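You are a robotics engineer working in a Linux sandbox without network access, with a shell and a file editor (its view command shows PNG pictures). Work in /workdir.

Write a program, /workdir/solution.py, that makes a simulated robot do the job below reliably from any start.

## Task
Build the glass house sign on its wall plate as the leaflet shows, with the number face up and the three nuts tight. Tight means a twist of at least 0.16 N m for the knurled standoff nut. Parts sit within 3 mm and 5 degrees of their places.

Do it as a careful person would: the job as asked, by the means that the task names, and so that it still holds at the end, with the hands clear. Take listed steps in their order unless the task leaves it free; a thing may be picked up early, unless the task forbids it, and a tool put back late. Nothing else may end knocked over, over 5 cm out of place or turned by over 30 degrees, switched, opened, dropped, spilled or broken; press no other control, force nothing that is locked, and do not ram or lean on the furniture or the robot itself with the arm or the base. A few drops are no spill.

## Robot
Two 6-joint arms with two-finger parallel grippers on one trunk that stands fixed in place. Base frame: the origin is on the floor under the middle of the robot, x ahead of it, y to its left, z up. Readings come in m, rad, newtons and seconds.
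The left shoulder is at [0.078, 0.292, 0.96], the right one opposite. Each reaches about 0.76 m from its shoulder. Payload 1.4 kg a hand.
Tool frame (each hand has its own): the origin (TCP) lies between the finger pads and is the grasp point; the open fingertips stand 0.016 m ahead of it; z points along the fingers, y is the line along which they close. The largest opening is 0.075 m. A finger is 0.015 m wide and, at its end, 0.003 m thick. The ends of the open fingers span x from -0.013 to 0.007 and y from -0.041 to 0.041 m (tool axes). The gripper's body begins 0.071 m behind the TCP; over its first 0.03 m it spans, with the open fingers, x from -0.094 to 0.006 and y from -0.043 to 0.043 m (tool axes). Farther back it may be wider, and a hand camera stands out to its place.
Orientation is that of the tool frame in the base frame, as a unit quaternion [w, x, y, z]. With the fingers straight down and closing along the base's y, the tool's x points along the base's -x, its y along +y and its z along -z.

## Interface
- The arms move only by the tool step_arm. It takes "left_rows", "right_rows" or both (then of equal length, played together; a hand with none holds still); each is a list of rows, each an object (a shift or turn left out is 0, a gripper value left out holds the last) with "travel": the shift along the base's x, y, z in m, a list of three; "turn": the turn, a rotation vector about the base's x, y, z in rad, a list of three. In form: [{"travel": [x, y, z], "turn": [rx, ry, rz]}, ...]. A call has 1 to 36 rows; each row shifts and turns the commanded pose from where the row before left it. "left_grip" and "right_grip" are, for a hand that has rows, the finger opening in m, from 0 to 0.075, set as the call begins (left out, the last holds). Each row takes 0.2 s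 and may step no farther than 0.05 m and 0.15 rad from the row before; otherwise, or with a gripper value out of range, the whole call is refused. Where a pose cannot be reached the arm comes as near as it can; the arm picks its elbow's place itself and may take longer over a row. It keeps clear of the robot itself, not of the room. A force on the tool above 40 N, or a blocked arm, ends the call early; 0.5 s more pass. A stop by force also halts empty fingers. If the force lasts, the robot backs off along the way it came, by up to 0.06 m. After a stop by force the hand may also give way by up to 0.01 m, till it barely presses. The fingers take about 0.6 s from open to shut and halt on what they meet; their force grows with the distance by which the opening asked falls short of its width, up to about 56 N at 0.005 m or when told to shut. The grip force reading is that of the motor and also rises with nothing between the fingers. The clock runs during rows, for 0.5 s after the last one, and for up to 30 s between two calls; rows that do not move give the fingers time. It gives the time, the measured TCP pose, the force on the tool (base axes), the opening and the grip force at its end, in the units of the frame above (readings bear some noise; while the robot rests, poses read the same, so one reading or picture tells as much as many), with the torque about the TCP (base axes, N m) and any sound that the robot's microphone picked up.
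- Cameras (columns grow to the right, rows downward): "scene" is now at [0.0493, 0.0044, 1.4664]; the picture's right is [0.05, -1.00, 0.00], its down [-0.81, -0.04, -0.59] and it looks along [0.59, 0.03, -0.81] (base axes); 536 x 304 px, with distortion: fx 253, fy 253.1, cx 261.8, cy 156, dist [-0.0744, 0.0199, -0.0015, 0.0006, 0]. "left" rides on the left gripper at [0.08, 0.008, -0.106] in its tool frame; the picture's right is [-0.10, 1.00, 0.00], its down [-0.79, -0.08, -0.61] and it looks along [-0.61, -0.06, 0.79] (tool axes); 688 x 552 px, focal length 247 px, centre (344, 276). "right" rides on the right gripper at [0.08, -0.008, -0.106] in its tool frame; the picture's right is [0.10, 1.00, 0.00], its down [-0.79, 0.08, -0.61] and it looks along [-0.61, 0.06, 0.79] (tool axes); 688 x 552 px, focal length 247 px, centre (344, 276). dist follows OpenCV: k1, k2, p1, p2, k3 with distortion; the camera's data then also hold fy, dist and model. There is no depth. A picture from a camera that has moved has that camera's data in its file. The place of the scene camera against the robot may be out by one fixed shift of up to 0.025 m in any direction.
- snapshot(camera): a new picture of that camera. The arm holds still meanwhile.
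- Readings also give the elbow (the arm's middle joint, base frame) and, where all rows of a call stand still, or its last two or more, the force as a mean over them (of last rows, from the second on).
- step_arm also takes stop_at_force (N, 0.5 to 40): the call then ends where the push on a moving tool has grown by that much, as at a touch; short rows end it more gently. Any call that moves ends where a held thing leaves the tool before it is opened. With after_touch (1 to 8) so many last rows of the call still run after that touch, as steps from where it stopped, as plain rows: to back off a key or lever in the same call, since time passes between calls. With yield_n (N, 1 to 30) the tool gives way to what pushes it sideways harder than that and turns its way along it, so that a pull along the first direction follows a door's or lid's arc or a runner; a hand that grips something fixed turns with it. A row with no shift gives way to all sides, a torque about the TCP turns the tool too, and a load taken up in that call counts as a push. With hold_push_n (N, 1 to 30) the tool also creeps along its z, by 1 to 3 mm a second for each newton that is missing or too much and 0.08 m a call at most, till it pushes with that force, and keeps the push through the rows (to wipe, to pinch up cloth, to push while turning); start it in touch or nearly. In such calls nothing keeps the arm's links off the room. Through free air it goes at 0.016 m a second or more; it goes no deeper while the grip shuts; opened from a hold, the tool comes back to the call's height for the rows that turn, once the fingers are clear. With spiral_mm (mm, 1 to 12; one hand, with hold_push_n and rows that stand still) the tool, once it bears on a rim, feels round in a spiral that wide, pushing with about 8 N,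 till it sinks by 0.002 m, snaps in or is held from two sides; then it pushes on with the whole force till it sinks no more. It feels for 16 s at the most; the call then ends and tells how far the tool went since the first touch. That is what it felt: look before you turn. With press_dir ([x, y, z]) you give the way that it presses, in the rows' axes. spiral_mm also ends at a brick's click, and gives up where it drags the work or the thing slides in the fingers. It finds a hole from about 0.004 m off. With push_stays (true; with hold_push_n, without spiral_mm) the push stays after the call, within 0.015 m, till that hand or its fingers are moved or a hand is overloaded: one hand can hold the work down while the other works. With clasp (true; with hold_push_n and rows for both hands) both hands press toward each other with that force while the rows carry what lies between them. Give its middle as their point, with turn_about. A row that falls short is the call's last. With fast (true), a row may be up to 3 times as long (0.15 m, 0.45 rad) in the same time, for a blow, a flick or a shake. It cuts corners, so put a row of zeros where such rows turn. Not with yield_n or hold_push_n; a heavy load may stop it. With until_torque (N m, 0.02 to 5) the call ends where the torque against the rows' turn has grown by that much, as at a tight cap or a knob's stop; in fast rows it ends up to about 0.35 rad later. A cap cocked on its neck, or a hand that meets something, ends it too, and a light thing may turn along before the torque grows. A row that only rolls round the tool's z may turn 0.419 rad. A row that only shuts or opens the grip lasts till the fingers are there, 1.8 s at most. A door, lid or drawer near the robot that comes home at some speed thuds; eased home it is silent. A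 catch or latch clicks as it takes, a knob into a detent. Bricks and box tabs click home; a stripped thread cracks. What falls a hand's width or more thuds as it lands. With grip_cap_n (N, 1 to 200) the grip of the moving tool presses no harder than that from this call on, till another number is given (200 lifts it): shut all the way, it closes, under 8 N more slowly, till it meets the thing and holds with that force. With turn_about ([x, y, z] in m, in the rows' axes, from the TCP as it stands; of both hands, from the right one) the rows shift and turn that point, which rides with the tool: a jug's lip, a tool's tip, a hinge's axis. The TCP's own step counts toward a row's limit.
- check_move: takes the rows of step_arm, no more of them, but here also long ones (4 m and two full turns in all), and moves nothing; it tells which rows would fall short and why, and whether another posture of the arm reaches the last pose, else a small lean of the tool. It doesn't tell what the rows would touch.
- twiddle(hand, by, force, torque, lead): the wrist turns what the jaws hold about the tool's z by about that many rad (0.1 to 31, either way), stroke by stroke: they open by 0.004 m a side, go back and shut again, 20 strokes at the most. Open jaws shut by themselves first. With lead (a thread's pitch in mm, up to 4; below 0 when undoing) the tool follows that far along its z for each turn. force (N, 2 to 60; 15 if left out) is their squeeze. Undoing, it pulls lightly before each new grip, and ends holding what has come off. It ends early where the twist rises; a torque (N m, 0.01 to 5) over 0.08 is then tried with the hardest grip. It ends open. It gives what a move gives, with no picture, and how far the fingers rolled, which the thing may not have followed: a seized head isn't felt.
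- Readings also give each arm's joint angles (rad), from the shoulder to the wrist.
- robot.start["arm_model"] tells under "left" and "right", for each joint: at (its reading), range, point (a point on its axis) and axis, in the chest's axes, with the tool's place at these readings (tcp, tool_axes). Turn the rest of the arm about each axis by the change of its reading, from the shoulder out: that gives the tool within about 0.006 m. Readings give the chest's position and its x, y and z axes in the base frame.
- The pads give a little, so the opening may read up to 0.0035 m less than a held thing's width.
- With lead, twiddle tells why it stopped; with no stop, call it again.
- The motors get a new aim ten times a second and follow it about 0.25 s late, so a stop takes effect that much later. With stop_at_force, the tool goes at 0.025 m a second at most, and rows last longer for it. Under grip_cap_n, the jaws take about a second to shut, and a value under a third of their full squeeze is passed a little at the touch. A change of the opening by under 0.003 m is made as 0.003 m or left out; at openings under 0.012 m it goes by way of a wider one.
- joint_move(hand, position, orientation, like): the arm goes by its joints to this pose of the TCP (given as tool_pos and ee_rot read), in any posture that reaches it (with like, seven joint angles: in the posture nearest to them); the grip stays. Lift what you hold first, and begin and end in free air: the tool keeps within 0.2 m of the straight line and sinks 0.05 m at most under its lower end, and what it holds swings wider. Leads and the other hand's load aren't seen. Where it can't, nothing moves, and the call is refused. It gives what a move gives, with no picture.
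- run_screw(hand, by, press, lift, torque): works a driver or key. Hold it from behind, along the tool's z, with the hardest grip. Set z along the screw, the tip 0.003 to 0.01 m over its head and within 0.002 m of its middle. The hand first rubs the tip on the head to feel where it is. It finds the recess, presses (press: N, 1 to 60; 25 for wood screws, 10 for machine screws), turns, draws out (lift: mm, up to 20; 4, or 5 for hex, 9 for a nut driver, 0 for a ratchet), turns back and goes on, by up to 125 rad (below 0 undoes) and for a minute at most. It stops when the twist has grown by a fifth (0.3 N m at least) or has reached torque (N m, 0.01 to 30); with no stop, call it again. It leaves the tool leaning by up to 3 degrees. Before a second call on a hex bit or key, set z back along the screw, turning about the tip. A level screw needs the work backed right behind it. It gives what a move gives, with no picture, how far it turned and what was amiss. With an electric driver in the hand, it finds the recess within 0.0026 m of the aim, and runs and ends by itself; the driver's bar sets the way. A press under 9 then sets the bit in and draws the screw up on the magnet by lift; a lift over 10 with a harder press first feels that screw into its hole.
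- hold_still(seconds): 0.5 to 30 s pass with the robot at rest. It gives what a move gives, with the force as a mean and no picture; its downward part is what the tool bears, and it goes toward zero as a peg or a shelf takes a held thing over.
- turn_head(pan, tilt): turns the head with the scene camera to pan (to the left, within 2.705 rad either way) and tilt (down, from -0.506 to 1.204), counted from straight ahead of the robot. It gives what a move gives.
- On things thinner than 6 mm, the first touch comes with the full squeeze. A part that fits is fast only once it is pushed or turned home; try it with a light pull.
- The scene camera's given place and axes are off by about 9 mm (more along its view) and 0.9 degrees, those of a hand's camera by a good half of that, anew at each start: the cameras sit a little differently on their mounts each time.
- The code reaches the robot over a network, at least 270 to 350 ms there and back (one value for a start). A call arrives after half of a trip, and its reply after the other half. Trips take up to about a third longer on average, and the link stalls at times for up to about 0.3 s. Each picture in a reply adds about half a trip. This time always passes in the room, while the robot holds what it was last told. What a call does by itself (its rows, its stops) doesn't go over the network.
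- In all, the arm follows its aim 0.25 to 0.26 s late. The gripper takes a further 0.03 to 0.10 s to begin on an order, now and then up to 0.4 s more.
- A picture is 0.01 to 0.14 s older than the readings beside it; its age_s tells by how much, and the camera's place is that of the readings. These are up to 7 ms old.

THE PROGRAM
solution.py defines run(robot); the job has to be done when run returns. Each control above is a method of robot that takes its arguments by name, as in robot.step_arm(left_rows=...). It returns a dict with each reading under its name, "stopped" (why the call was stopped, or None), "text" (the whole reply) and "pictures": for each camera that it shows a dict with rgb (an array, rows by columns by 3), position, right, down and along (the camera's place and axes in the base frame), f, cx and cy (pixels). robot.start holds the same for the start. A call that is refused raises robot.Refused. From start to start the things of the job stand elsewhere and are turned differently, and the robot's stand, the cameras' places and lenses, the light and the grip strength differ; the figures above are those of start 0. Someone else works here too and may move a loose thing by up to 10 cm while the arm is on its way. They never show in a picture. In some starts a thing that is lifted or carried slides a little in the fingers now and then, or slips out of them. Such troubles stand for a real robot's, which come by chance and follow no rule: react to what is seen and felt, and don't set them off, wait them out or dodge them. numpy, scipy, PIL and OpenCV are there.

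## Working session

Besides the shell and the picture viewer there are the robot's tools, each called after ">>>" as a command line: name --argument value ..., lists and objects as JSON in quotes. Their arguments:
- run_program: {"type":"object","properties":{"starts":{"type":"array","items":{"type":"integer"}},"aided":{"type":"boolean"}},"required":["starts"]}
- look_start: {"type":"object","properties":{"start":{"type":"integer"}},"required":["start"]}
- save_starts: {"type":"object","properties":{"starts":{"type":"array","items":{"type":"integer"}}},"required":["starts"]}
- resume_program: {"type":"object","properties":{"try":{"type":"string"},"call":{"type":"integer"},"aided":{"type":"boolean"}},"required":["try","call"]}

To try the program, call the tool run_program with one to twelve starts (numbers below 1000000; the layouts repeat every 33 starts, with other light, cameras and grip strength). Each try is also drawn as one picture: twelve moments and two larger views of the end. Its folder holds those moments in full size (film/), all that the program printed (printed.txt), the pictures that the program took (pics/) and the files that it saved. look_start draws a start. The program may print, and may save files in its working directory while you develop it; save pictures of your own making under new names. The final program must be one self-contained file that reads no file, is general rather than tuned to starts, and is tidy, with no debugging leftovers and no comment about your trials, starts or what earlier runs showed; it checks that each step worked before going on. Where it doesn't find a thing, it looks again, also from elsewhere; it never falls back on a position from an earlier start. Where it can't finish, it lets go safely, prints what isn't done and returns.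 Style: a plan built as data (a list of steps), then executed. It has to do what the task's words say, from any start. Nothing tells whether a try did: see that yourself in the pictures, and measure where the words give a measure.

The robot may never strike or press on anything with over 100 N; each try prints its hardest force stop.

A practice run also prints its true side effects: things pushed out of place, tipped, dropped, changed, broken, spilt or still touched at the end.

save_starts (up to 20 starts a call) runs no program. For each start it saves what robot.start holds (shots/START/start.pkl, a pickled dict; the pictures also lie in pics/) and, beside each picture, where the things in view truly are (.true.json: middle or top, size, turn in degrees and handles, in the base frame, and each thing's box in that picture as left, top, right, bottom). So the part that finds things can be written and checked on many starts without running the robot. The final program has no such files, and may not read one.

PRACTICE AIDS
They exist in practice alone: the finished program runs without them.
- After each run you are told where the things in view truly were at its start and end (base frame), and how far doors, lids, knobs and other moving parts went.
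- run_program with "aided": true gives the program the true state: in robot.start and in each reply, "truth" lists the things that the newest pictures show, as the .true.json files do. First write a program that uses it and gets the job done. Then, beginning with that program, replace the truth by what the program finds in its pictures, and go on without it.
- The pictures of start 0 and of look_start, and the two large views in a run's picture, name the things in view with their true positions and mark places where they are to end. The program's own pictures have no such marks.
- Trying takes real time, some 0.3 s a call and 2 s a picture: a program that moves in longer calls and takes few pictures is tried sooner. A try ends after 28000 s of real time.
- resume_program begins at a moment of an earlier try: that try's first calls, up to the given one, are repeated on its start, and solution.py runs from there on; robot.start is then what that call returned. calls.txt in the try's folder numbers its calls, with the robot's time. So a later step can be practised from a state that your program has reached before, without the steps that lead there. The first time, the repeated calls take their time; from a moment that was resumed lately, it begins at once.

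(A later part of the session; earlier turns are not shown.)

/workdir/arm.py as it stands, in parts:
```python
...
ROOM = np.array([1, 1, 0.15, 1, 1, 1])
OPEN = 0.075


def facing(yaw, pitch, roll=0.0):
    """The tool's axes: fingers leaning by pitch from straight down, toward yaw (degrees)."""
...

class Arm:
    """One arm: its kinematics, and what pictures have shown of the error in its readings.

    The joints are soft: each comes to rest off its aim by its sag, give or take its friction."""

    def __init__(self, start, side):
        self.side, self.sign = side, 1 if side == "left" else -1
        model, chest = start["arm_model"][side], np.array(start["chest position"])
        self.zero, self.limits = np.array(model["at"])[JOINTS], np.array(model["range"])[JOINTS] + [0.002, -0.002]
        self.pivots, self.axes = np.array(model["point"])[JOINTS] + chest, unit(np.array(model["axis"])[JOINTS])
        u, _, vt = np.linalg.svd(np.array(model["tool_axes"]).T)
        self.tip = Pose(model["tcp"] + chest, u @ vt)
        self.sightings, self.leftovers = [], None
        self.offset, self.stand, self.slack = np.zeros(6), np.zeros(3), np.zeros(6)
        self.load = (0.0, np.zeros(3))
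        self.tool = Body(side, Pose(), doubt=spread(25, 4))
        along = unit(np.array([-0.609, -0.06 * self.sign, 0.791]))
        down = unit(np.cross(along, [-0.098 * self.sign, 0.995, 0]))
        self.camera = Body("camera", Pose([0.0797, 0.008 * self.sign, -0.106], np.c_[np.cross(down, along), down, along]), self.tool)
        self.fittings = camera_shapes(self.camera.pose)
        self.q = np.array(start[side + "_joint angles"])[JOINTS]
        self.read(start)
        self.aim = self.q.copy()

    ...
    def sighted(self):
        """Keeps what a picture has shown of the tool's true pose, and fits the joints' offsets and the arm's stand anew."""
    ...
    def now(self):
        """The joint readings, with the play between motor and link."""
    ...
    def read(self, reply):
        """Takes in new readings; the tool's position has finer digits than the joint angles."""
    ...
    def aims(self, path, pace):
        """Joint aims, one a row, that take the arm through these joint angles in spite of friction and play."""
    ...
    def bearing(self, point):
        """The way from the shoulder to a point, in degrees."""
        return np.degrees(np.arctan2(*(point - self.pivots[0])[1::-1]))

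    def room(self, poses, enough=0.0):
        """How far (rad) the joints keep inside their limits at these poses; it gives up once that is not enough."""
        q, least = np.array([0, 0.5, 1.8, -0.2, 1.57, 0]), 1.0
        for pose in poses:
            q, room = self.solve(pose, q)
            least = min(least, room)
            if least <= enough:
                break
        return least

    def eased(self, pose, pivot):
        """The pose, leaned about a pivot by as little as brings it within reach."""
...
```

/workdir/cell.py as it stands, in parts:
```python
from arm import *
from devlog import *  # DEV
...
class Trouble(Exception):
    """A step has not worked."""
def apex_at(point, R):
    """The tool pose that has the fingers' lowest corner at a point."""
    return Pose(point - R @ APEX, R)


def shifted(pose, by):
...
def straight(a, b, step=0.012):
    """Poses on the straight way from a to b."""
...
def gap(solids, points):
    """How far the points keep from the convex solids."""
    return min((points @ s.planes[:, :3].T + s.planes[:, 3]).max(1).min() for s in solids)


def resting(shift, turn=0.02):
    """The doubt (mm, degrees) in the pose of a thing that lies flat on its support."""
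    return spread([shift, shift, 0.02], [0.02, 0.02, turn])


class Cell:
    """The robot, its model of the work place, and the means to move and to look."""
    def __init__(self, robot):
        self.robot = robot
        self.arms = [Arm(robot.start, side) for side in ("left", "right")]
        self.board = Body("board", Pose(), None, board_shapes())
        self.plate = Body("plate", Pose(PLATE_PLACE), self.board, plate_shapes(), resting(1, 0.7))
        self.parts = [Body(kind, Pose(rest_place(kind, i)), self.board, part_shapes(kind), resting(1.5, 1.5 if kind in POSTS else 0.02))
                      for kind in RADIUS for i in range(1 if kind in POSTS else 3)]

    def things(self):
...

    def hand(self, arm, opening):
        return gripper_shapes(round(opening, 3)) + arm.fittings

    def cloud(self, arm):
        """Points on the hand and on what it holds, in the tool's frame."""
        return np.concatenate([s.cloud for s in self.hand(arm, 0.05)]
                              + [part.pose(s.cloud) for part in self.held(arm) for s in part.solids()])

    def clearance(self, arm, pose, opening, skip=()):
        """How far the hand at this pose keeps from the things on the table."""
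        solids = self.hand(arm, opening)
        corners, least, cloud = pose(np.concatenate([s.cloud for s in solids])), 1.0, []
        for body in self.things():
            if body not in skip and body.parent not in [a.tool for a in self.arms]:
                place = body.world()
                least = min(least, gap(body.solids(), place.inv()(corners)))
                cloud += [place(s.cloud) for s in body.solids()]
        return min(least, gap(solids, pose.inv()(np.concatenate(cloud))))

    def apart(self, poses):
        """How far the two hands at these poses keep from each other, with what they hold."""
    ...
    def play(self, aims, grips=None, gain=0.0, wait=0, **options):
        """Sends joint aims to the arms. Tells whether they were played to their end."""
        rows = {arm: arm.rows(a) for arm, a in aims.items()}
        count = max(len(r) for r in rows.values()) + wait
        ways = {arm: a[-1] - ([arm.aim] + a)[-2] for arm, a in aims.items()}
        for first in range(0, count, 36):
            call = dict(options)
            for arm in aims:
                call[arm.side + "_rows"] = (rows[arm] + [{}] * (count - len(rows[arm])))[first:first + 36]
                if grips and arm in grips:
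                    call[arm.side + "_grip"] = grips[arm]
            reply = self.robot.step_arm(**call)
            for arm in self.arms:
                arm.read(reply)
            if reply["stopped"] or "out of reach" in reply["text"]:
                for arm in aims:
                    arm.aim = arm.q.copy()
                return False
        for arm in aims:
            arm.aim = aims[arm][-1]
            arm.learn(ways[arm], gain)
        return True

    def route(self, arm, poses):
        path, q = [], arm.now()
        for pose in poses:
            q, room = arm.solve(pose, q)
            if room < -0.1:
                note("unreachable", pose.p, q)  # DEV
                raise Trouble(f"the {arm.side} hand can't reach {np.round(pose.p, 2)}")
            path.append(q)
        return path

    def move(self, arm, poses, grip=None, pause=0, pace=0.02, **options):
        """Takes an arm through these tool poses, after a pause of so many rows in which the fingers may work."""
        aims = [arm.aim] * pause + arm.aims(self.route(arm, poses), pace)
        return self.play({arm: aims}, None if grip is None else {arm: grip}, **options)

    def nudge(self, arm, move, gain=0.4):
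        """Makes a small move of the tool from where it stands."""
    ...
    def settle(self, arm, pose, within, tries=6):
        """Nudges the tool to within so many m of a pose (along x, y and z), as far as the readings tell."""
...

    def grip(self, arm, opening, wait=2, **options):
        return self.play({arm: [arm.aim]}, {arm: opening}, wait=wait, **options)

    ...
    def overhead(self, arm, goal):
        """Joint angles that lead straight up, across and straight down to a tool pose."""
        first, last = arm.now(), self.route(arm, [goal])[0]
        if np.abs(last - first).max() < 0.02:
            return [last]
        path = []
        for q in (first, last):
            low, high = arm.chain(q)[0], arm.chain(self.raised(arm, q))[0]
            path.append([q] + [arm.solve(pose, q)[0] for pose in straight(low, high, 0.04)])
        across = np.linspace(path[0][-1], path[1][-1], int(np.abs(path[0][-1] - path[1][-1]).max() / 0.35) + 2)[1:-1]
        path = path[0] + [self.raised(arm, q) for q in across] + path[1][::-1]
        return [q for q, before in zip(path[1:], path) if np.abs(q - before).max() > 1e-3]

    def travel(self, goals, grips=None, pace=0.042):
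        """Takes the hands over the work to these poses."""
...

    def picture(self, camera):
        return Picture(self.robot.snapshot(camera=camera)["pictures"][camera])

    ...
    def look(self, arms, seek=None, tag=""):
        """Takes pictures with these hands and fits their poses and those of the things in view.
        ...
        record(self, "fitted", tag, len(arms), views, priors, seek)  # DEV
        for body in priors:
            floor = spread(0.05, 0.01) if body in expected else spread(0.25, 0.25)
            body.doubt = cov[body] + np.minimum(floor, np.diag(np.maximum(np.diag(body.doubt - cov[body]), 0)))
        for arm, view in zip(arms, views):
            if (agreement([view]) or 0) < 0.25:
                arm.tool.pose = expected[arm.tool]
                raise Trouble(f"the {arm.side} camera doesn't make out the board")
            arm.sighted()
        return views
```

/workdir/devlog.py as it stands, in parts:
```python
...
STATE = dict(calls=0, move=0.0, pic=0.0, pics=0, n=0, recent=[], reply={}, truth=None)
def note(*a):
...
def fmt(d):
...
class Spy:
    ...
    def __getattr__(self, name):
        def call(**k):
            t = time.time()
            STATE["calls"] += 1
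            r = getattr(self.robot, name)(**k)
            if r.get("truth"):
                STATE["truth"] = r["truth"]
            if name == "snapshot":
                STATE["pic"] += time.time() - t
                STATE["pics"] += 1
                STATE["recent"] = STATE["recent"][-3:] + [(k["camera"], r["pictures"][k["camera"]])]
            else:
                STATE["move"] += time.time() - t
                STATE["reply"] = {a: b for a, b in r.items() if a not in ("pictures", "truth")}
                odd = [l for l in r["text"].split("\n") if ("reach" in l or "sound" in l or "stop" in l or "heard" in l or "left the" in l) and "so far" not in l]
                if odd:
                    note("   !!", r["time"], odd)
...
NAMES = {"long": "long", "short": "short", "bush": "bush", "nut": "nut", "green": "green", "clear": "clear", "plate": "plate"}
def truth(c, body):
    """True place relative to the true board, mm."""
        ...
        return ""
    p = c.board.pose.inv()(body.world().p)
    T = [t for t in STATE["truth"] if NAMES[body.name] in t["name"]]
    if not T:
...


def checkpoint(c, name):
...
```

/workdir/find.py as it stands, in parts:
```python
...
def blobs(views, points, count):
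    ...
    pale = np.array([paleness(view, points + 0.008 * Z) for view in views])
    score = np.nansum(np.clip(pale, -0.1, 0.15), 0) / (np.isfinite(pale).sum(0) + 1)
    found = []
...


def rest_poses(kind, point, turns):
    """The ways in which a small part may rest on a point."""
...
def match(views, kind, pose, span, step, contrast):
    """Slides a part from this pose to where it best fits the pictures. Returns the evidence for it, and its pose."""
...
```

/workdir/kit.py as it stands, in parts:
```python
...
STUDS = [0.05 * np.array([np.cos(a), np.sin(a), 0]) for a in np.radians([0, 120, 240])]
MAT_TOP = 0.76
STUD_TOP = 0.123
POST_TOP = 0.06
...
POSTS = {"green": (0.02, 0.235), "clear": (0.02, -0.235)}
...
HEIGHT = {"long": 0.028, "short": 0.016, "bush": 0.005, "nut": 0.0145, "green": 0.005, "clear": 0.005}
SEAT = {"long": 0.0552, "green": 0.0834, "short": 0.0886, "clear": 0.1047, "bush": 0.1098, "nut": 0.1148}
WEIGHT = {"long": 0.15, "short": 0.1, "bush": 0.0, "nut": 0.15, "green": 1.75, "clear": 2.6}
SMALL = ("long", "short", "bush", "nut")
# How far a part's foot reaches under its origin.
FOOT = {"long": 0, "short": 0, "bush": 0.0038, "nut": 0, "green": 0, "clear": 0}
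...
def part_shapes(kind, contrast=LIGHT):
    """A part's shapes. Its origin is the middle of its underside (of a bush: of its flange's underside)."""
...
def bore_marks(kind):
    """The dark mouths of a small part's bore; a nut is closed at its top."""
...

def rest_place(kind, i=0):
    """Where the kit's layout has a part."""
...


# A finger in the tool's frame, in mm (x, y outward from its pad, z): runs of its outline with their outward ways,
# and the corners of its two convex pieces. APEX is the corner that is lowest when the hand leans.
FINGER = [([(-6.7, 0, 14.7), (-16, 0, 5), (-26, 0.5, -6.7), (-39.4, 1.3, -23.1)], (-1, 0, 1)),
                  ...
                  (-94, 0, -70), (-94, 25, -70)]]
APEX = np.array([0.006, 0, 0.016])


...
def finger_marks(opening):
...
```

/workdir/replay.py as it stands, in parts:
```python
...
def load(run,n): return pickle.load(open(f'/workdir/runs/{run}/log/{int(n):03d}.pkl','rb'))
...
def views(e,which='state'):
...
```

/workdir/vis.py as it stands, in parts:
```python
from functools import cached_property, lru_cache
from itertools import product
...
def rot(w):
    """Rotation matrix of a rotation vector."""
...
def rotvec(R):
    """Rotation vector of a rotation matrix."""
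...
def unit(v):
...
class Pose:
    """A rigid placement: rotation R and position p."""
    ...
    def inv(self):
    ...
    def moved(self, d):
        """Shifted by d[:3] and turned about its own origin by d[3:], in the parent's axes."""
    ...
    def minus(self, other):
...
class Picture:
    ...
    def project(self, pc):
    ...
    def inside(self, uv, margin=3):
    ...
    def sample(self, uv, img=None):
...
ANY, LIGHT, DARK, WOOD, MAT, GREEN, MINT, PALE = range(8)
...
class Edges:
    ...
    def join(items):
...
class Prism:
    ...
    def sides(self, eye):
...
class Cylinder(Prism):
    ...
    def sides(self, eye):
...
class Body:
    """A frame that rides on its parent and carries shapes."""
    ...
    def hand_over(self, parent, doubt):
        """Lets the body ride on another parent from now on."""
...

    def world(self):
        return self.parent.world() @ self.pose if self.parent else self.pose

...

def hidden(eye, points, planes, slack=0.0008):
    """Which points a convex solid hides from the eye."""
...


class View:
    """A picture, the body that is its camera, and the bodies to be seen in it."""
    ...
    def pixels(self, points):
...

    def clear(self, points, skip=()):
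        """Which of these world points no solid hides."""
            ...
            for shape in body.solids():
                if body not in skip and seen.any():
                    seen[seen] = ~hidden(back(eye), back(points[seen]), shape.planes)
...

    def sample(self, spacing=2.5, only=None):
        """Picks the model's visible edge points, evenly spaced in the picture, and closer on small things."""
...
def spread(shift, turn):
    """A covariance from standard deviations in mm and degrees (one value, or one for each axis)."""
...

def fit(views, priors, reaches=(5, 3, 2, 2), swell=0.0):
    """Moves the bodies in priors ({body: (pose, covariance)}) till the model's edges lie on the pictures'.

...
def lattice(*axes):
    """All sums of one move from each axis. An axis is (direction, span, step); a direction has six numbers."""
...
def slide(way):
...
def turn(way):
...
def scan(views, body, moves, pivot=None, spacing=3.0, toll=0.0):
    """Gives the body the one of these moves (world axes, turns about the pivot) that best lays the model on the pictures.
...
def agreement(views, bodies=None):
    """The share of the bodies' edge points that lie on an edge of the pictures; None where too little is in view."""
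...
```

```bash
cd /workdir; sed -i 's/np.nansum(np.clip(pale, -0.1, 0.15), 0)/np.nansum(0.25 * np.tanh(pale \/ 0.25), 0)/' find.py; export OMP_NUM_THREADS=1; python t_find.py
cat > t_find2.py <<'EOF'
import sys,time
from replay import *
from find import *
import find
def getviews(run,ns):
    V=[]
    for n in ns:
        e=load(run,n); B,v=views(e); V+=v
    return e,B,V
KIND={'lo':'long','sh':'short','wh':'bush','kn':'nut'}
for run,C in (('019_start2',(.55,0,.76)),('019_start26',(.5,.1,.76))):
  for ns in ((23,24),):
    e,B,V=getviews(run,ns)
    T=[t for t in load(run,ns[0])['truth'] if any(k in t['name'] for k in ('barrel','bush','nut')) and abs(t['centre'][0]-C[0]+0.13)>0.003]
    for t in T:
        q=t['centre']-np.array(C); q[2]=0.0552 if q[2]>0.05 else 0
        p=B[0].pose(q+[0.003,-0.002,0])
        for contrast in (PALE,):
            t0=time.time(); res=[]
            for kind in SMALL:
                for k,pose in enumerate(rest_poses(kind,p,6)):
                    ev,s,ps=match(V,kind,pose,0.006,0.0015,contrast)
                    res.append((ev,s,kind,k,ps))
            res.sort(key=lambda r:-r[0])
            print(t['name'][:6],t['tilt'],t['yaw'],contrast,'%.1fs'%(time.time()-t0),*['%s%d %.0f/%.2f'%(r[2],r[3],r[0],r[1]) for r in res[:5]], np.round((B[0].pose.inv()(res[0][4]([0,0,HEIGHT[res[0][2]]/2]))-q)[:2]*1e3,1))
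EOF
python t_find2.py
```

```text
019_start2 (11,) 33120 0.2 0.5 145:wh3 141:kn4 111:(38,292,64) 109:(162,448,-20) 103:kn13 99:(142,452,-20) 99:lo6 93:(26,280,64) 89:(-113,-103,-1) 86:sh10 85:kn14 85:kn13 85:lo11 84:wh8
019_start2 (11, 12) 33123 0.2 0.7 176:wh1 165:kn1 141:(154,452,-20) 119:(138,448,-20) 109:(170,444,-20) 109:sh5 100:sh13 96:(2,-63,-1) 89:(70,236,-1) 89:(170,496,-20) 86:sh10 85:kn13 85:lo11 84:wh8
019_start2 (23,) 33120 0.2 0.4 146:wh1 143:kn5 139:sh5 124:lo11 117:kn1 108:(38,292,64) 106:(158,452,-20) 102:(174,456,-20) 96:lo3 96:kn12 96:(142,448,-20) 92:(26,276,64) 89:lo9 85:sh16
019_start2 (23, 24) 33122 0.2 0.6 177:wh1 166:kn1 160:sh7 143:lo11 142:(154,452,-20) 123:(138,452,-20) 123:wh1 117:kn1 112:(170,444,-20) 111:(2,-63,-1) 106:sh5 94:(78,236,-1) 91:lo9 91:(170,496,-20)
019_start2 (23, 24, 25, 26) 33122 0.2 1.3 181:wh1 181:kn4 167:sh7 163:kn1 154:(162,444,-20) 146:lo11 132:(142,444,-20) 126:sh9 115:wh6 104:lo10 98:(86,248,-1) 95:kn13 90:sh10 88:(78,232,-1)
019_start26 (11,) 33116 0.2 0.4 150:wh3 141:sh7 140:kn1 124:lo7 112:(38,292,64) 108:(166,444,-20) 104:lo10 102:(-113,-103,-1) 96:(26,280,64) 96:(-33,-39,55) 95:(142,452,-20) 90:sh10 83:(86,236,64) 82:(174,496,-20)
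019_start26 (11, 12) 33118 0.2 0.7 179:wh3 171:kn1 164:sh7 137:(166,444,-20) 133:(146,452,-20) 131:lo7 97:wh16 96:(174,496,-20) 92:(130,448,-20) 91:(74,232,-1) 90:sh10 89:(78,-231,65) 89:sh13 86:wh8
019_start26 (23,) 33123 0.2 0.4 149:wh2 148:sh2 144:kn1 144:kn2 143:wh7 139:lo1 139:sh7 137:sh10 106:(38,296,65) 105:(166,444,-20) 102:(-77,128,-1) 97:(-37,-35,55) 96:(142,448,-20) 95:(26,280,65)
019_start26 (23, 24) 33122 0.2 0.6 181:wh2 176:sh2 175:kn1 162:wh7 160:sh7 159:kn2 157:lo5 137:(154,452,-20) 133:sh10 119:(138,448,-20) 108:(170,444,-20) 106:(170,496,-20) 94:(78,240,-1) 91:(78,-227,65)
019_start26 (23, 24, 25, 26) 33122 0.2 1.3 183:wh2 177:kn3 171:kn4 169:wh5 168:sh2 166:sh6 154:lo3 149:(162,444,-20) 131:(146,444,-20) 119:sh10 102:(78,240,-1) 99:lo10 95:sh10 92:wh14
long s 0 0.0 7 0.5s long0 150/0.77 short4 28/0.41 nut8 16/0.37 nut11 14/0.36 nut5 10/0.34 [-0.  1.]
short  0 0.0 7 0.6s short0 92/0.68 nut1 61/0.55 short6 55/0.55 nut4 53/0.54 nut9 51/0.55 [-0.  1.]
white  0 -1.0 7 0.7s bush0 215/0.96 short1 103/0.64 bush5 101/0.58 bush11 92/0.55 short6 88/0.56 [-0.  1.]
long s 90 34.0 7 0.5s long5 93/0.58 short5 57/0.51 bush9 45/0.49 nut6 45/0.47 nut8 44/0.50 [1.5 2.5]
short  0 2.0 7 0.6s short0 145/0.83 nut1 130/0.76 short6 87/0.65 short3 86/0.63 nut0 84/0.65 [-0.  1.]
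white  0 107.0 7 0.4s bush0 80/0.87 short5 74/0.83 bush9 71/0.82 bush10 69/0.77 bush8 68/0.79 [ 1.5 -0.5]
knurle 0 0.0 7 0.6s nut0 136/0.93 nut10 120/0.89 nut9 119/0.89 nut8 116/0.89 nut7 105/0.83 [-0.  1.]
knurle 0 1.0 7 0.4s nut0 63/0.91 nut7 52/0.81 nut6 50/0.80 nut1 49/0.74 nut5 49/0.82 [-0.  -0.5]
long s 90 83.0 7 0.5s long1 154/0.84 short1 86/0.68 nut8 75/0.64 long6 72/0.54 nut9 68/0.60 [0. 1.]
short  0 0.0 7 0.5s short0 167/0.90 nut1 133/0.78 nut0 92/0.69 short4 86/0.61 short3 84/0.62 [0. 1.]
white  0 -25.0 7 0.6s bush0 213/0.95 bush10 96/0.58 bush11 95/0.56 bush1 89/0.53 nut11 87/0.56 [ 0.  -0.5]
long s 0 1.0 7 0.5s long0 124/0.72 bush13 36/0.46 bush7 19/0.39 bush12 12/0.35 bush11 -0/0.30 [ 0.  -0.5]
short  90 -9.0 7 0.6s short4 160/0.77 nut7 129/0.76 nut11 122/0.68 nut8 118/0.73 short3 114/0.66 [0. 1.]
white  180 140.0 7 0.6s bush1 136/0.65 bush0 86/0.56 bush10 28/0.38 nut8 27/0.39 short0 17/0.35 [0. 1.]
knurle 0 -1.0 7 0.6s nut0 162/0.82 nut8 116/0.69 short2 111/0.63 nut9 110/0.66 nut1 107/0.60 [ 0.  -0.5]
knurle 0 -6.0 7 0.6s nut0 152/0.88 nut1 124/0.70 short5 110/0.67 nut6 110/0.72 short6 102/0.65 [0. 1.]
```

```bash
cd /workdir; export OMP_NUM_THREADS=1; grep -nE "plan bush|done" runs/016_start1/dev.txt runs/015_start1/dev.txt runs/015_start3/dev.txt | grep -A2 "plan bush" | cut -c1-220; grep -B3 -A6 -E "Trouble|!!" runs/015_start7/dev.txt | cut -c1-200 | tail -24;  grep -B3 -A3 -E "!!" runs/015_start0/dev.txt | cut -c1-200 | tail -12
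```

```text
runs/016_start1/dev.txt:2:plan bush 0 right 45 39 31 0.115
runs/016_start1/dev.txt:24:look#111 done | bush [-0.3 0.6 -0.3 ; -0.0 -0.0 -0.0] 0.73/0.51 | left [0.1 0.1 0.1 ; 0.0 -0.0 0.0] 0.85 | right [0.2 -0.8 -0.9 ; 0.2 0.2 -0.2] 0.64
runs/016_start1/dev.txt:25:  done [-0.3 0.6 109.5] 0.6276595744680851 true [ 50   0 110] y-7 t0 true [13  0 87] y-90 t0 [0.1 -0.1 0.7 ; -0.1 -0.0 -0.1]
runs/016_start1/dev.txt:28:plan bush 1 right 45 33 40 0.115
runs/016_start1/dev.txt:67:look#127 done | bush [-0.0 0.2 0.4 ; -0.0 0.0 0.0] 0.44/0.50 | left [0.0 -0.1 0.0 ; -0.0 -0.0 -0.0] 0.69 | right [0.3 -0.7 -0.5 ; 0.0 0.0 0.3] 0.66
runs/016_start1/dev.txt:68:  done [-0.0 0.2 110.2] 0.46875 true [-25  43 113] y4 t0 true [13  0 87] y-90 t0 [-0.3 -0.0 0.7 ; 0.1 0.1 0.1]
runs/016_start1/dev.txt:71:plan bush 2 right 45 25 32 0.115
runs/016_start1/dev.txt:84:look#133 done | bush [0.2 -0.4 -0.2 ; -0.0 -0.0 0.0] 0.87/0.67 | left [0.0 -0.0 0.1 ; -0.0 -0.0 -0.0] 0.69 | right [0.1 0.2 -0.6 ; 0.1 0.1 0.0] 0.68
runs/016_start1/dev.txt:85:  done [0.2 -0.4 109.6] 0.7789473684210526 true [-25 -44 110] y10 t0 true [13  0 87] y-90 t0 [-0.2 0.0 0.6 ; 0.1 -0.1 -0.2]
--
runs/015_start1/dev.txt:255:plan bush 0 right 45 39 31 0.115
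runs/015_start3/dev.txt:37:look#14 done | long [0.7 -0.2 0.4 ; 0.0 0.0 0.0] 0.93/0.64 | left [0.1 0.1 0.2 ; -0.0 -0.0 0.0] 0.79 | right [0.4 0.2 -0.2 ; -0.0 -0.0 0.1] 0.85
runs/015_start3/dev.txt:38:  done [0.7 -0.2 55.6] 0.8210526315789474   [-0.3 0.4 0.4 ; -0.0 -0.1 -0.0]
    self.pick(arm, part, facing(take, pitch))
    ~~~~~~~~~^^^^^^^^^^^^^^^^^^^^^^^^^^^^^^^^
  File "/workdir/job.py", line 110, in pick
    raise Trouble(f"the {kind} is not where it was")
cell.Trouble: the short is not where it was

  settle left [-1.3 2.4 -7.4] [0.8 0.3 -0.5]
  grasp miss [-1.0 0.5 -0.6] true [-130  102    8] y1 t0 opening 0.0181 11.8
  watch right 85 0.25 0 55
   !! 265.1 ['heard: thud', 'stopped in row 9 (left hand): the held thing left the tool; the commanded pose is now the measured one']
Traceback (most recent call last):
  File "solution.py", line 16, in run
    getattr(c, name)(*args)
```

```bash
cd /workdir; export OMP_NUM_THREADS=1; cat > t_bush.py <<'EOF'
from replay import *
for n in (111,127,133,134,136,140):
  try: e=load('016_start1',n)
  except Exception: continue
  B,V=views(e)
  for b in B:
    if b.name=='bush' and b.parent is B[1]:
      for contrast in (LIGHT,PALE,ANY):
        b.shapes=part_shapes('bush',contrast); p0=b.pose; out=[]
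        for z in np.arange(108,116.1,1)*1e-3:
            b.pose=Pose([*p0.p[:2],z])
            out.append(scan(V,b,lattice((slide(X),0.001,0.0005),(slide(Y),0.001,0.0005)),spacing=1))
        b.pose=p0
        print(n,e['tag'],np.round(p0.p*1e3),contrast,np.round(out,2))
EOF
python t_bush.py; python replay.py 016_start1 4 4 45 p 0 127 133
```

```text
111 done [ 50.   1. 110.] 1 [ 0.13  0.14  0.15  0.1   0.06  0.07  0.02 -0.02 -0.06]
111 done [ 50.   1. 110.] 7 [ 0.1   0.1   0.11  0.07  0.04  0.07  0.02 -0.02 -0.05]
111 done [ 50.   1. 110.] 0 [0.39 0.48 0.5  0.45 0.33 0.35 0.4  0.43 0.42]
127 done [ 50.   1. 110.] 1 [-0.17 -0.12 -0.17 -0.19 -0.1  -0.02 -0.   -0.02 -0.02]
127 done [ 50.   1. 110.] 7 [-0.19 -0.15 -0.21 -0.2  -0.11 -0.02 -0.01 -0.02 -0.01]
127 done [ 50.   1. 110.] 0 [0.36 0.35 0.38 0.35 0.27 0.24 0.26 0.28 0.28]
127 done [-25.  43. 110.] 1 [-0.03  0.01  0.06  0.15  0.17  0.2   0.21  0.17  0.09]
127 done [-25.  43. 110.] 7 [-0.03  0.    0.03  0.11  0.13  0.16  0.17  0.16  0.12]
127 done [-25.  43. 110.] 0 [0.31 0.31 0.38 0.4  0.45 0.42 0.32 0.29 0.35]
133 done [ 50.   1. 110.] 1 [-0.16 -0.04 -0.09 -0.11 -0.09 -0.02 -0.06 -0.09 -0.07]
133 done [ 50.   1. 110.] 7 [-0.18 -0.07 -0.12 -0.14 -0.1  -0.03 -0.06 -0.08 -0.06]
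133 done [ 50.   1. 110.] 0 [0.35 0.37 0.36 0.31 0.24 0.27 0.3  0.3  0.28]
133 done [-25.  43. 110.] 1 [0.08 0.05 0.02 0.15 0.26 0.16 0.25 0.27 0.22]
133 done [-25.  43. 110.] 7 [ 0.08  0.03 -0.    0.11  0.24  0.13  0.24  0.27  0.23]
133 done [-25.  43. 110.] 0 [0.46 0.41 0.49 0.47 0.57 0.52 0.42 0.38 0.36]
133 done [-25. -44. 110.] 1 [0.58 0.68 0.71 0.61 0.34 0.19 0.1  0.07 0.02]
133 done [-25. -44. 110.] 7 [0.53 0.63 0.67 0.57 0.33 0.2  0.11 0.08 0.01]
133 done [-25. -44. 110.] 0 [0.59 0.69 0.72 0.61 0.44 0.49 0.53 0.55 0.56]
134 hover [ 50.   1. 110.] 1 [0. 0. 0. 0. 0. 0. 0. 0. 0.]
134 hover [ 50.   1. 110.] 7 [0. 0. 0. 0. 0. 0. 0. 0. 0.]
134 hover [ 50.   1. 110.] 0 [0. 0. 0. 0. 0. 0. 0. 0. 0.]
134 hover [-25.  43. 110.] 1 [ 0.56  0.77  0.9   0.86  0.79  0.62  0.05  0.02 -0.04]
134 hover [-25.  43. 110.] 7 [ 0.61  0.81  0.92  0.88  0.81  0.63  0.04  0.02 -0.03]
134 hover [-25.  43. 110.] 0 [0.71 0.79 0.9  0.86 0.79 0.68 0.71 0.7  0.67]
134 hover [-25. -44. 110.] 1 [-0.1  -0.03  0.15  0.19  0.13  0.01  0.    0.    0.  ]
134 hover [-25. -44. 110.] 7 [-0.1  -0.03  0.15  0.18  0.13 -0.    0.    0.    0.  ]
134 hover [-25. -44. 110.] 0 [0.21 0.24 0.15 0.19 0.13 0.03 0.   0.   0.  ]
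136 over [ 50.   1. 110.] 1 [ 0.12  0.12  0.12  0.06  0.05  0.08  0.01 -0.04 -0.07]
136 over [ 50.   1. 110.] 7 [ 0.07  0.06  0.07  0.03  0.04  0.07  0.02 -0.03 -0.04]
136 over [ 50.   1. 110.] 0 [0.38 0.47 0.5  0.44 0.32 0.34 0.38 0.39 0.44]
136 over [-25.  43. 110.] 1 [0.33 0.14 0.1  0.23 0.4  0.37 0.3  0.24 0.18]
136 over [-25.  43. 110.] 7 [0.3  0.13 0.07 0.18 0.35 0.34 0.3  0.28 0.23]
136 over [-25.  43. 110.] 0 [0.47 0.33 0.32 0.44 0.54 0.49 0.35 0.34 0.36]
136 over [-25. -44. 110.] 1 [ 0.56  0.68  0.74  0.73  0.59  0.22  0.06  0.   -0.08]
136 over [-25. -44. 110.] 7 [ 0.51  0.64  0.7   0.7   0.55  0.21  0.05 -0.   -0.08]
136 over [-25. -44. 110.] 0 [0.6  0.72 0.77 0.75 0.63 0.47 0.47 0.47 0.52]
```

View /workdir/tmp/a.png

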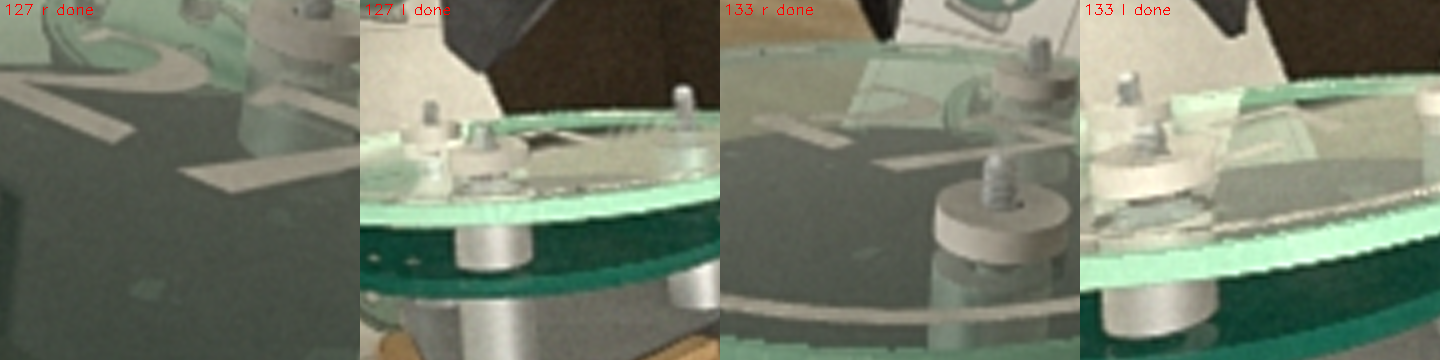

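```bash
cd /workdir; grep -h "^board" runs/01[59]*/dev.txt | cut -c1-200
cat > find.py <<'EOF'
from arm import *


def supports(things):
    """Points on the table and on the tops of the things, with room above them for a small part."""
    board = things[0].pose
    grid = board(list(product(np.arange(-0.33, 0.2, 0.004), np.arange(-0.52, 0.52, 0.004), [0]))) * [1, 1, 0]
    solids = [(body.world(), shape) for body in things if body.name not in SMALL for shape in body.solids()]
    points = []
    for place, shape in solids:
        top = place(shape.cloud)[:, 2].max()
        if top < board.p[2] + STUD_TOP - 0.005:
            points.append(grid[outside(shape, place.inv()(grid + (top - 0.002) * Z)) < 0] + top * Z)
    points = np.concatenate(points)
    for place, shape in solids:
        points = points[outside(shape, place.inv()(points + 0.008 * Z)) > 0.004]
    return points


def paleness(view, points):
    """How much paler the picture is at these points than a part's width from them; nan where they are not in view."""
    pc = view.camera.world().inv()(points)
    uv, size = view.picture.project(pc), 0.012 * view.picture.f[0] / np.maximum(pc[:, 2], 0.02)
    seen = (pc[:, 2] > 0.05) & view.picture.inside(uv, 10)
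    seen[seen] = view.clear(points[seen])
    for body in view.bodies:
        if body.name in SMALL:
            seen &= np.linalg.norm(uv - view.pixels(body.middle()), axis=1) > size
    right = unit(np.cross(pc, Y))
    around = np.stack([np.cos(a) * right + np.sin(a) * np.cross(unit(pc), right) for a in np.arange(12) * np.pi / 6], 1)
    blue = cv2.GaussianBlur(view.picture.img[..., 2], (0, 0), 1.5)
    inner, outer = (np.concatenate([view.picture.sample(some, blue) for some in np.array_split(view.picture.project(pc[:, None] + r * around), 4)])
                    for r in (0.0055, 0.02))
    inner, outer = inner.mean(1), np.sort(outer, 1)[:, 7]
    return np.where(seen, (inner - outer) / (0.1 + inner + outer), np.nan)


def blobs(views, points, near, count):
    """The points at which the pictures agree best on a pale thing that the model lacks, with a leaning to near ones."""
    pale = np.array([paleness(view, points + 0.008 * Z) for view in views])
    score = np.nansum(np.tanh(4 * pale), 0) / (np.isfinite(pale).sum(0) + 1) - np.linalg.norm((points - near)[:, :2], axis=1)
    found = []
    for _ in range(count):
        found.append(points[score.argmax()])
        score[np.linalg.norm(points - found[-1], axis=1) < 0.014] = -np.inf
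    return found


def rest_poses(kind, point, turns):
    """The ways in which a small part may rest on a point."""
    h, two_ended = HEIGHT[kind], kind in TWO_ENDED
    poses = [Pose(point + FOOT[kind] * Z)] + [Pose(point + h * Z, rot(np.pi * X))] * two_ended
    for angle in np.arange(0, np.pi * (1 + two_ended), np.pi / turns):
        R = rot(angle * Z) @ rot(np.pi / 2 * Y)
        poses.append(Pose(point + RADIUS[kind] * Z - h / 2 * R[:, 2], R))
    return poses


Match = namedtuple("Match", "evidence score pose")


def match(views, kind, poses, moves):
    """The best fit of a small part to the pictures, from any of these poses by any of these moves."""
    body = Part(kind, None, None)
    body.shapes = part_shapes(kind, PALE) + bore_marks(kind)
    views = [View(view.picture, view.camera, view.bodies + [body]) for view in views]
    matches = []
    for body.pose in poses:
        score = scan(views, body, moves, spacing=1)
        matches.append(Match((score - 0.3) * sum(len(view.uv) for view in views), score, body.pose))
    return max(matches, key=lambda m: m.evidence)
EOF
python - <<'EOF'
def sub(f, *pairs):
    s=open(f).read()
    for a,b in pairs:
        assert s.count(a)==1,(f,a,s.count(a))
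        s=s.replace(a,b)
    open(f,'w').write(s)
sub('vis.py',
('from functools import','from collections import namedtuple\nfrom functools import'),
('''def hidden(eye,''','''def outside(solid, points):
    """How far these points lie outside a convex solid."""
    return (points @ solid.planes[:, :3].T + solid.planes[:, 3]).max(1)


def hidden(eye,'''),
('''    def world(self):''','''    def cloud(self):
        return np.concatenate([shape.cloud for shape in self.solids()])

    def world(self):'''),
('''def fit(views''','''def resting(shift, turn=0.02):
    """The doubt (mm, degrees) in the pose of a thing that lies flat on its support."""
    return spread([shift, shift, 0.02], [0.02, 0.02, turn])


def fit(views'''),
('''    def clear(self, points, skip=()):''','''    def clear(self, points):'''),
('''if body not in skip and seen.any():''','''if seen.any():'''),
)
sub('kit.py',
('''SMALL = ("long", "short", "bush", "nut")
''','''SMALL, TWO_ENDED = ("long", "short", "bush", "nut"), ("bush", "nut")
'''),
('''def rest_place(''','''class Part(Body):
    """A loose part of the kit, till it has a stud."""

    def __init__(self, kind, pose, parent):
        super().__init__(kind, pose, parent, part_shapes(kind), resting(1.5, 1.5 if kind in POSTS else 0.02))
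        self.stud = None
        self.width = HEIGHT[kind] if kind in POSTS else 2 * RADIUS[kind]

    def middle(self):
        return self.world()(HEIGHT[self.name] / 2 * Z)

    def axis(self):
        return self.world().R[:, 2]


def rest_place('''),
(''' APEX is the corner that is lowest when the hand leans.''',''),
('''APEX = np.array([0.006, 0, 0.016])
''',''),
)
sub('arm.py',
('''OPEN = 0.075
''','''OPEN = 0.075
NEUTRAL = np.array([0, 0.5, 1.8, -0.2, 1.57, 0])
'''),
('''q, least = np.array([0, 0.5, 1.8, -0.2, 1.57, 0]), 1.0''','''q, least = NEUTRAL, 1.0'''),
('''        self.load = (0.0, np.zeros(3))
''','''        self.load, self.way_out = (0.0, np.zeros(3)), None
'''),
('''class Arm:''','''def heading(way):
    return np.degrees(np.arctan2(way[1], way[0]))


class Arm:'''),
('''return np.degrees(np.arctan2(*(point - self.pivots[0])[1::-1]))''','''return heading(point - self.pivots[0])'''),
)
sub('cell.py',
('from arm import *','from find import *'),
('''    """The tool pose that has the fingers' lowest corner at a point."""
    return Pose(point - R @ APEX, R)''','''    """The tool pose that has the fingertips' lowest corner at a point."""
    return Pose(point - R @ [np.clip(-0.001 - 0.028 * R[2, 0], -0.008, 0.006), 0, 0.016], R)'''),
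('''    return min((points @ s.planes[:, :3].T + s.planes[:, 3]).max(1).min() for s in solids)


def resting(shift, turn=0.02):
    """The doubt (mm, degrees) in the pose of a thing that lies flat on its support."""
    return spread([shift, shift, 0.02], [0.02, 0.02, turn])
''','''    return min(outside(solid, points).min() for solid in solids)
'''),
('''Body("board", Pose(), None''','''Body("board", Pose(MAT_TOP * Z), None'''),
('''        self.parts = [Body(kind, Pose(rest_place(kind, i)), self.board, part_shapes(kind), resting(1.5, 1.5 if kind in POSTS else 0.02))
                      for kind in RADIUS for i in range(1 if kind in POSTS else 3)]
''','''        self.parts = [Part(kind, Pose(rest_place(kind, i)), self.board) for kind in RADIUS for i in range(1 if kind in POSTS else 3)]
        self.lost = []
'''),
('''    def hand(self, arm''','''    def lose(self, part):
        """Takes a part out of the model till it is found again."""
        part.hand_over(self.board, part.doubt)
        self.parts.remove(part)
        self.lost.append(part)

    def hand(self, arm'''),
('''        return np.concatenate([s.cloud for s in self.hand(arm, 0.05)]
                              + [part.pose(s.cloud) for part in self.held(arm) for s in part.solids()])''',
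'''        return np.concatenate([s.cloud for s in self.hand(arm, 0.05)] + [part.pose(part.cloud()) for part in self.held(arm)])'''),
('''cloud += [place(s.cloud) for s in body.solids()]''','''cloud.append(place(body.cloud()))'''),
('''                    arm.aim = arm.q.copy()
''','''                    arm.aim = arm.q.copy()
                    if self.held(arm) and "left the tool" in reply["text"]:
                        raise Trouble(f"the {self.held(arm)[0].name} has slipped out of the fingers")
'''),
('''    def route(self, arm, poses):
        path, q = [], arm.now()
''','''    def route(self, arm, poses, q):
        path = []
'''),
('arm.aims(self.route(arm, poses), pace)','arm.aims(self.route(arm, poses, arm.now()), pace)'),
('self.route(arm, [goal])[0]','self.route(arm, [goal], NEUTRAL)[0]'),
('''    def grip(self, arm''','''    def rise(self, arm, height, **options):
        """Takes a hand straight up."""
        self.move(arm, straight(arm.tool.pose, arm.eased(shifted(arm.tool.pose, height * Z), arm.tool.pose.p)), **options)

    def grip(self, arm'''),
('''    def picture(self''','''    def park(self, arm):
        return Pose([0.33, 0.37 * arm.sign, self.board.pose.p[2] + 0.24], facing(0, 35))

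    def visit(self, arm, pose, grip=None):
        """Takes one hand to a pose, and the other out of its way."""
        self.travel({arm: pose, self.other(arm): self.park(self.other(arm))}, None if grip is None else {arm: grip})

    def picture(self'''),
('''            arm.sighted()
        return views
''','''            arm.sighted()
        return views

    def kept(self, views):
        """These views with the hands fixed where they now are, for use after they have moved on."""
        hands = [Body(arm.side, arm.tool.pose, None, arm.tool.shapes) for arm in self.arms]
        return [View(view.picture, Body("camera", view.camera.world()), self.things() + hands) for view in views]

    def look_out(self, x, y, z, yaw, pitch):
        """Looks with both hands, the left from this place over the board and the right from its mirror image."""
        self.travel({arm: apex_at(self.board.pose([x, y * arm.sign, z]), facing(yaw * arm.sign, pitch)) for arm in self.arms},
                    {arm: OPEN for arm in self.arms})
        return self.kept(self.look(self.arms, tag="out"))

    def peer(self, point):
        """Looks down on a point from close by, with each hand that gets there."""
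        views = []
        for arm in sorted(self.arms, key=lambda a: np.linalg.norm(a.tool.pose.p - point)):
            for (back, up, pitch), aside in product(((0, 0.05, 28), (0.02, 0.06, 38), (0.05, 0.09, 42), (0.09, 0.14, 45)), (0, 25, -25)):
                R = facing(arm.bearing(point) - arm.sign * aside, pitch)
                pose = apex_at(point + up * Z - back * unit(R[:, 2] * [1, 1, 0]), R)
                sight = View(None, Body("camera", pose @ arm.camera.pose), [self.board])
                if arm.room([pose], 0.05) > 0.05 and self.clearance(arm, pose, OPEN) > 0.02 and sight.clear(point[None])[0]:
                    self.visit(arm, pose, OPEN)
                    views += self.kept(self.look([arm], tag="peer"))
                    break
        return views
'''),
)
EOF
cat > job.py <<'EOF'
from cell import *

# How high over an upright part's origin the fingertips take it.
GRIP_HEIGHT = {"long": 0.013, "short": 0.006, "bush": -0.0005, "nut": 0.006}
# Heights at which a part may be let go on its stud, the best first.
RELEASE = {"long": (0.063, 0.073, 0.088), "short": (0.094, 0.104), "bush": (0.115,), "nut": (0.1205,)}
WIDE, AJAR, DISC_GAP = 0.04, 0.034, 0.02
# The twist that a nut is given, with a margin over the 0.16 N m that count as tight.
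TWIST = 0.25
# Places of the left hand (x, y, z over the board; yaw, pitch) for the first look, and for a search.
SURVEY = [(-0.2, 0.18, 0.19, -15, 35), (-0.06, 0.13, 0.19, -15, 55)]
OUTLOOKS = [(-0.17, 0.15, 0.17, 0, 15), (-0.04, 0.13, 0.17, -15, 30), (0, 0.3, 0.17, -55, 30), (-0.28, 0.3, 0.2, 15, 15)]


def level(span, step):
    return lattice((slide(X), span, step), (slide(Y), span, step))


def grip_point(part):
    """Where the fingertips take a small part, the way it rests."""
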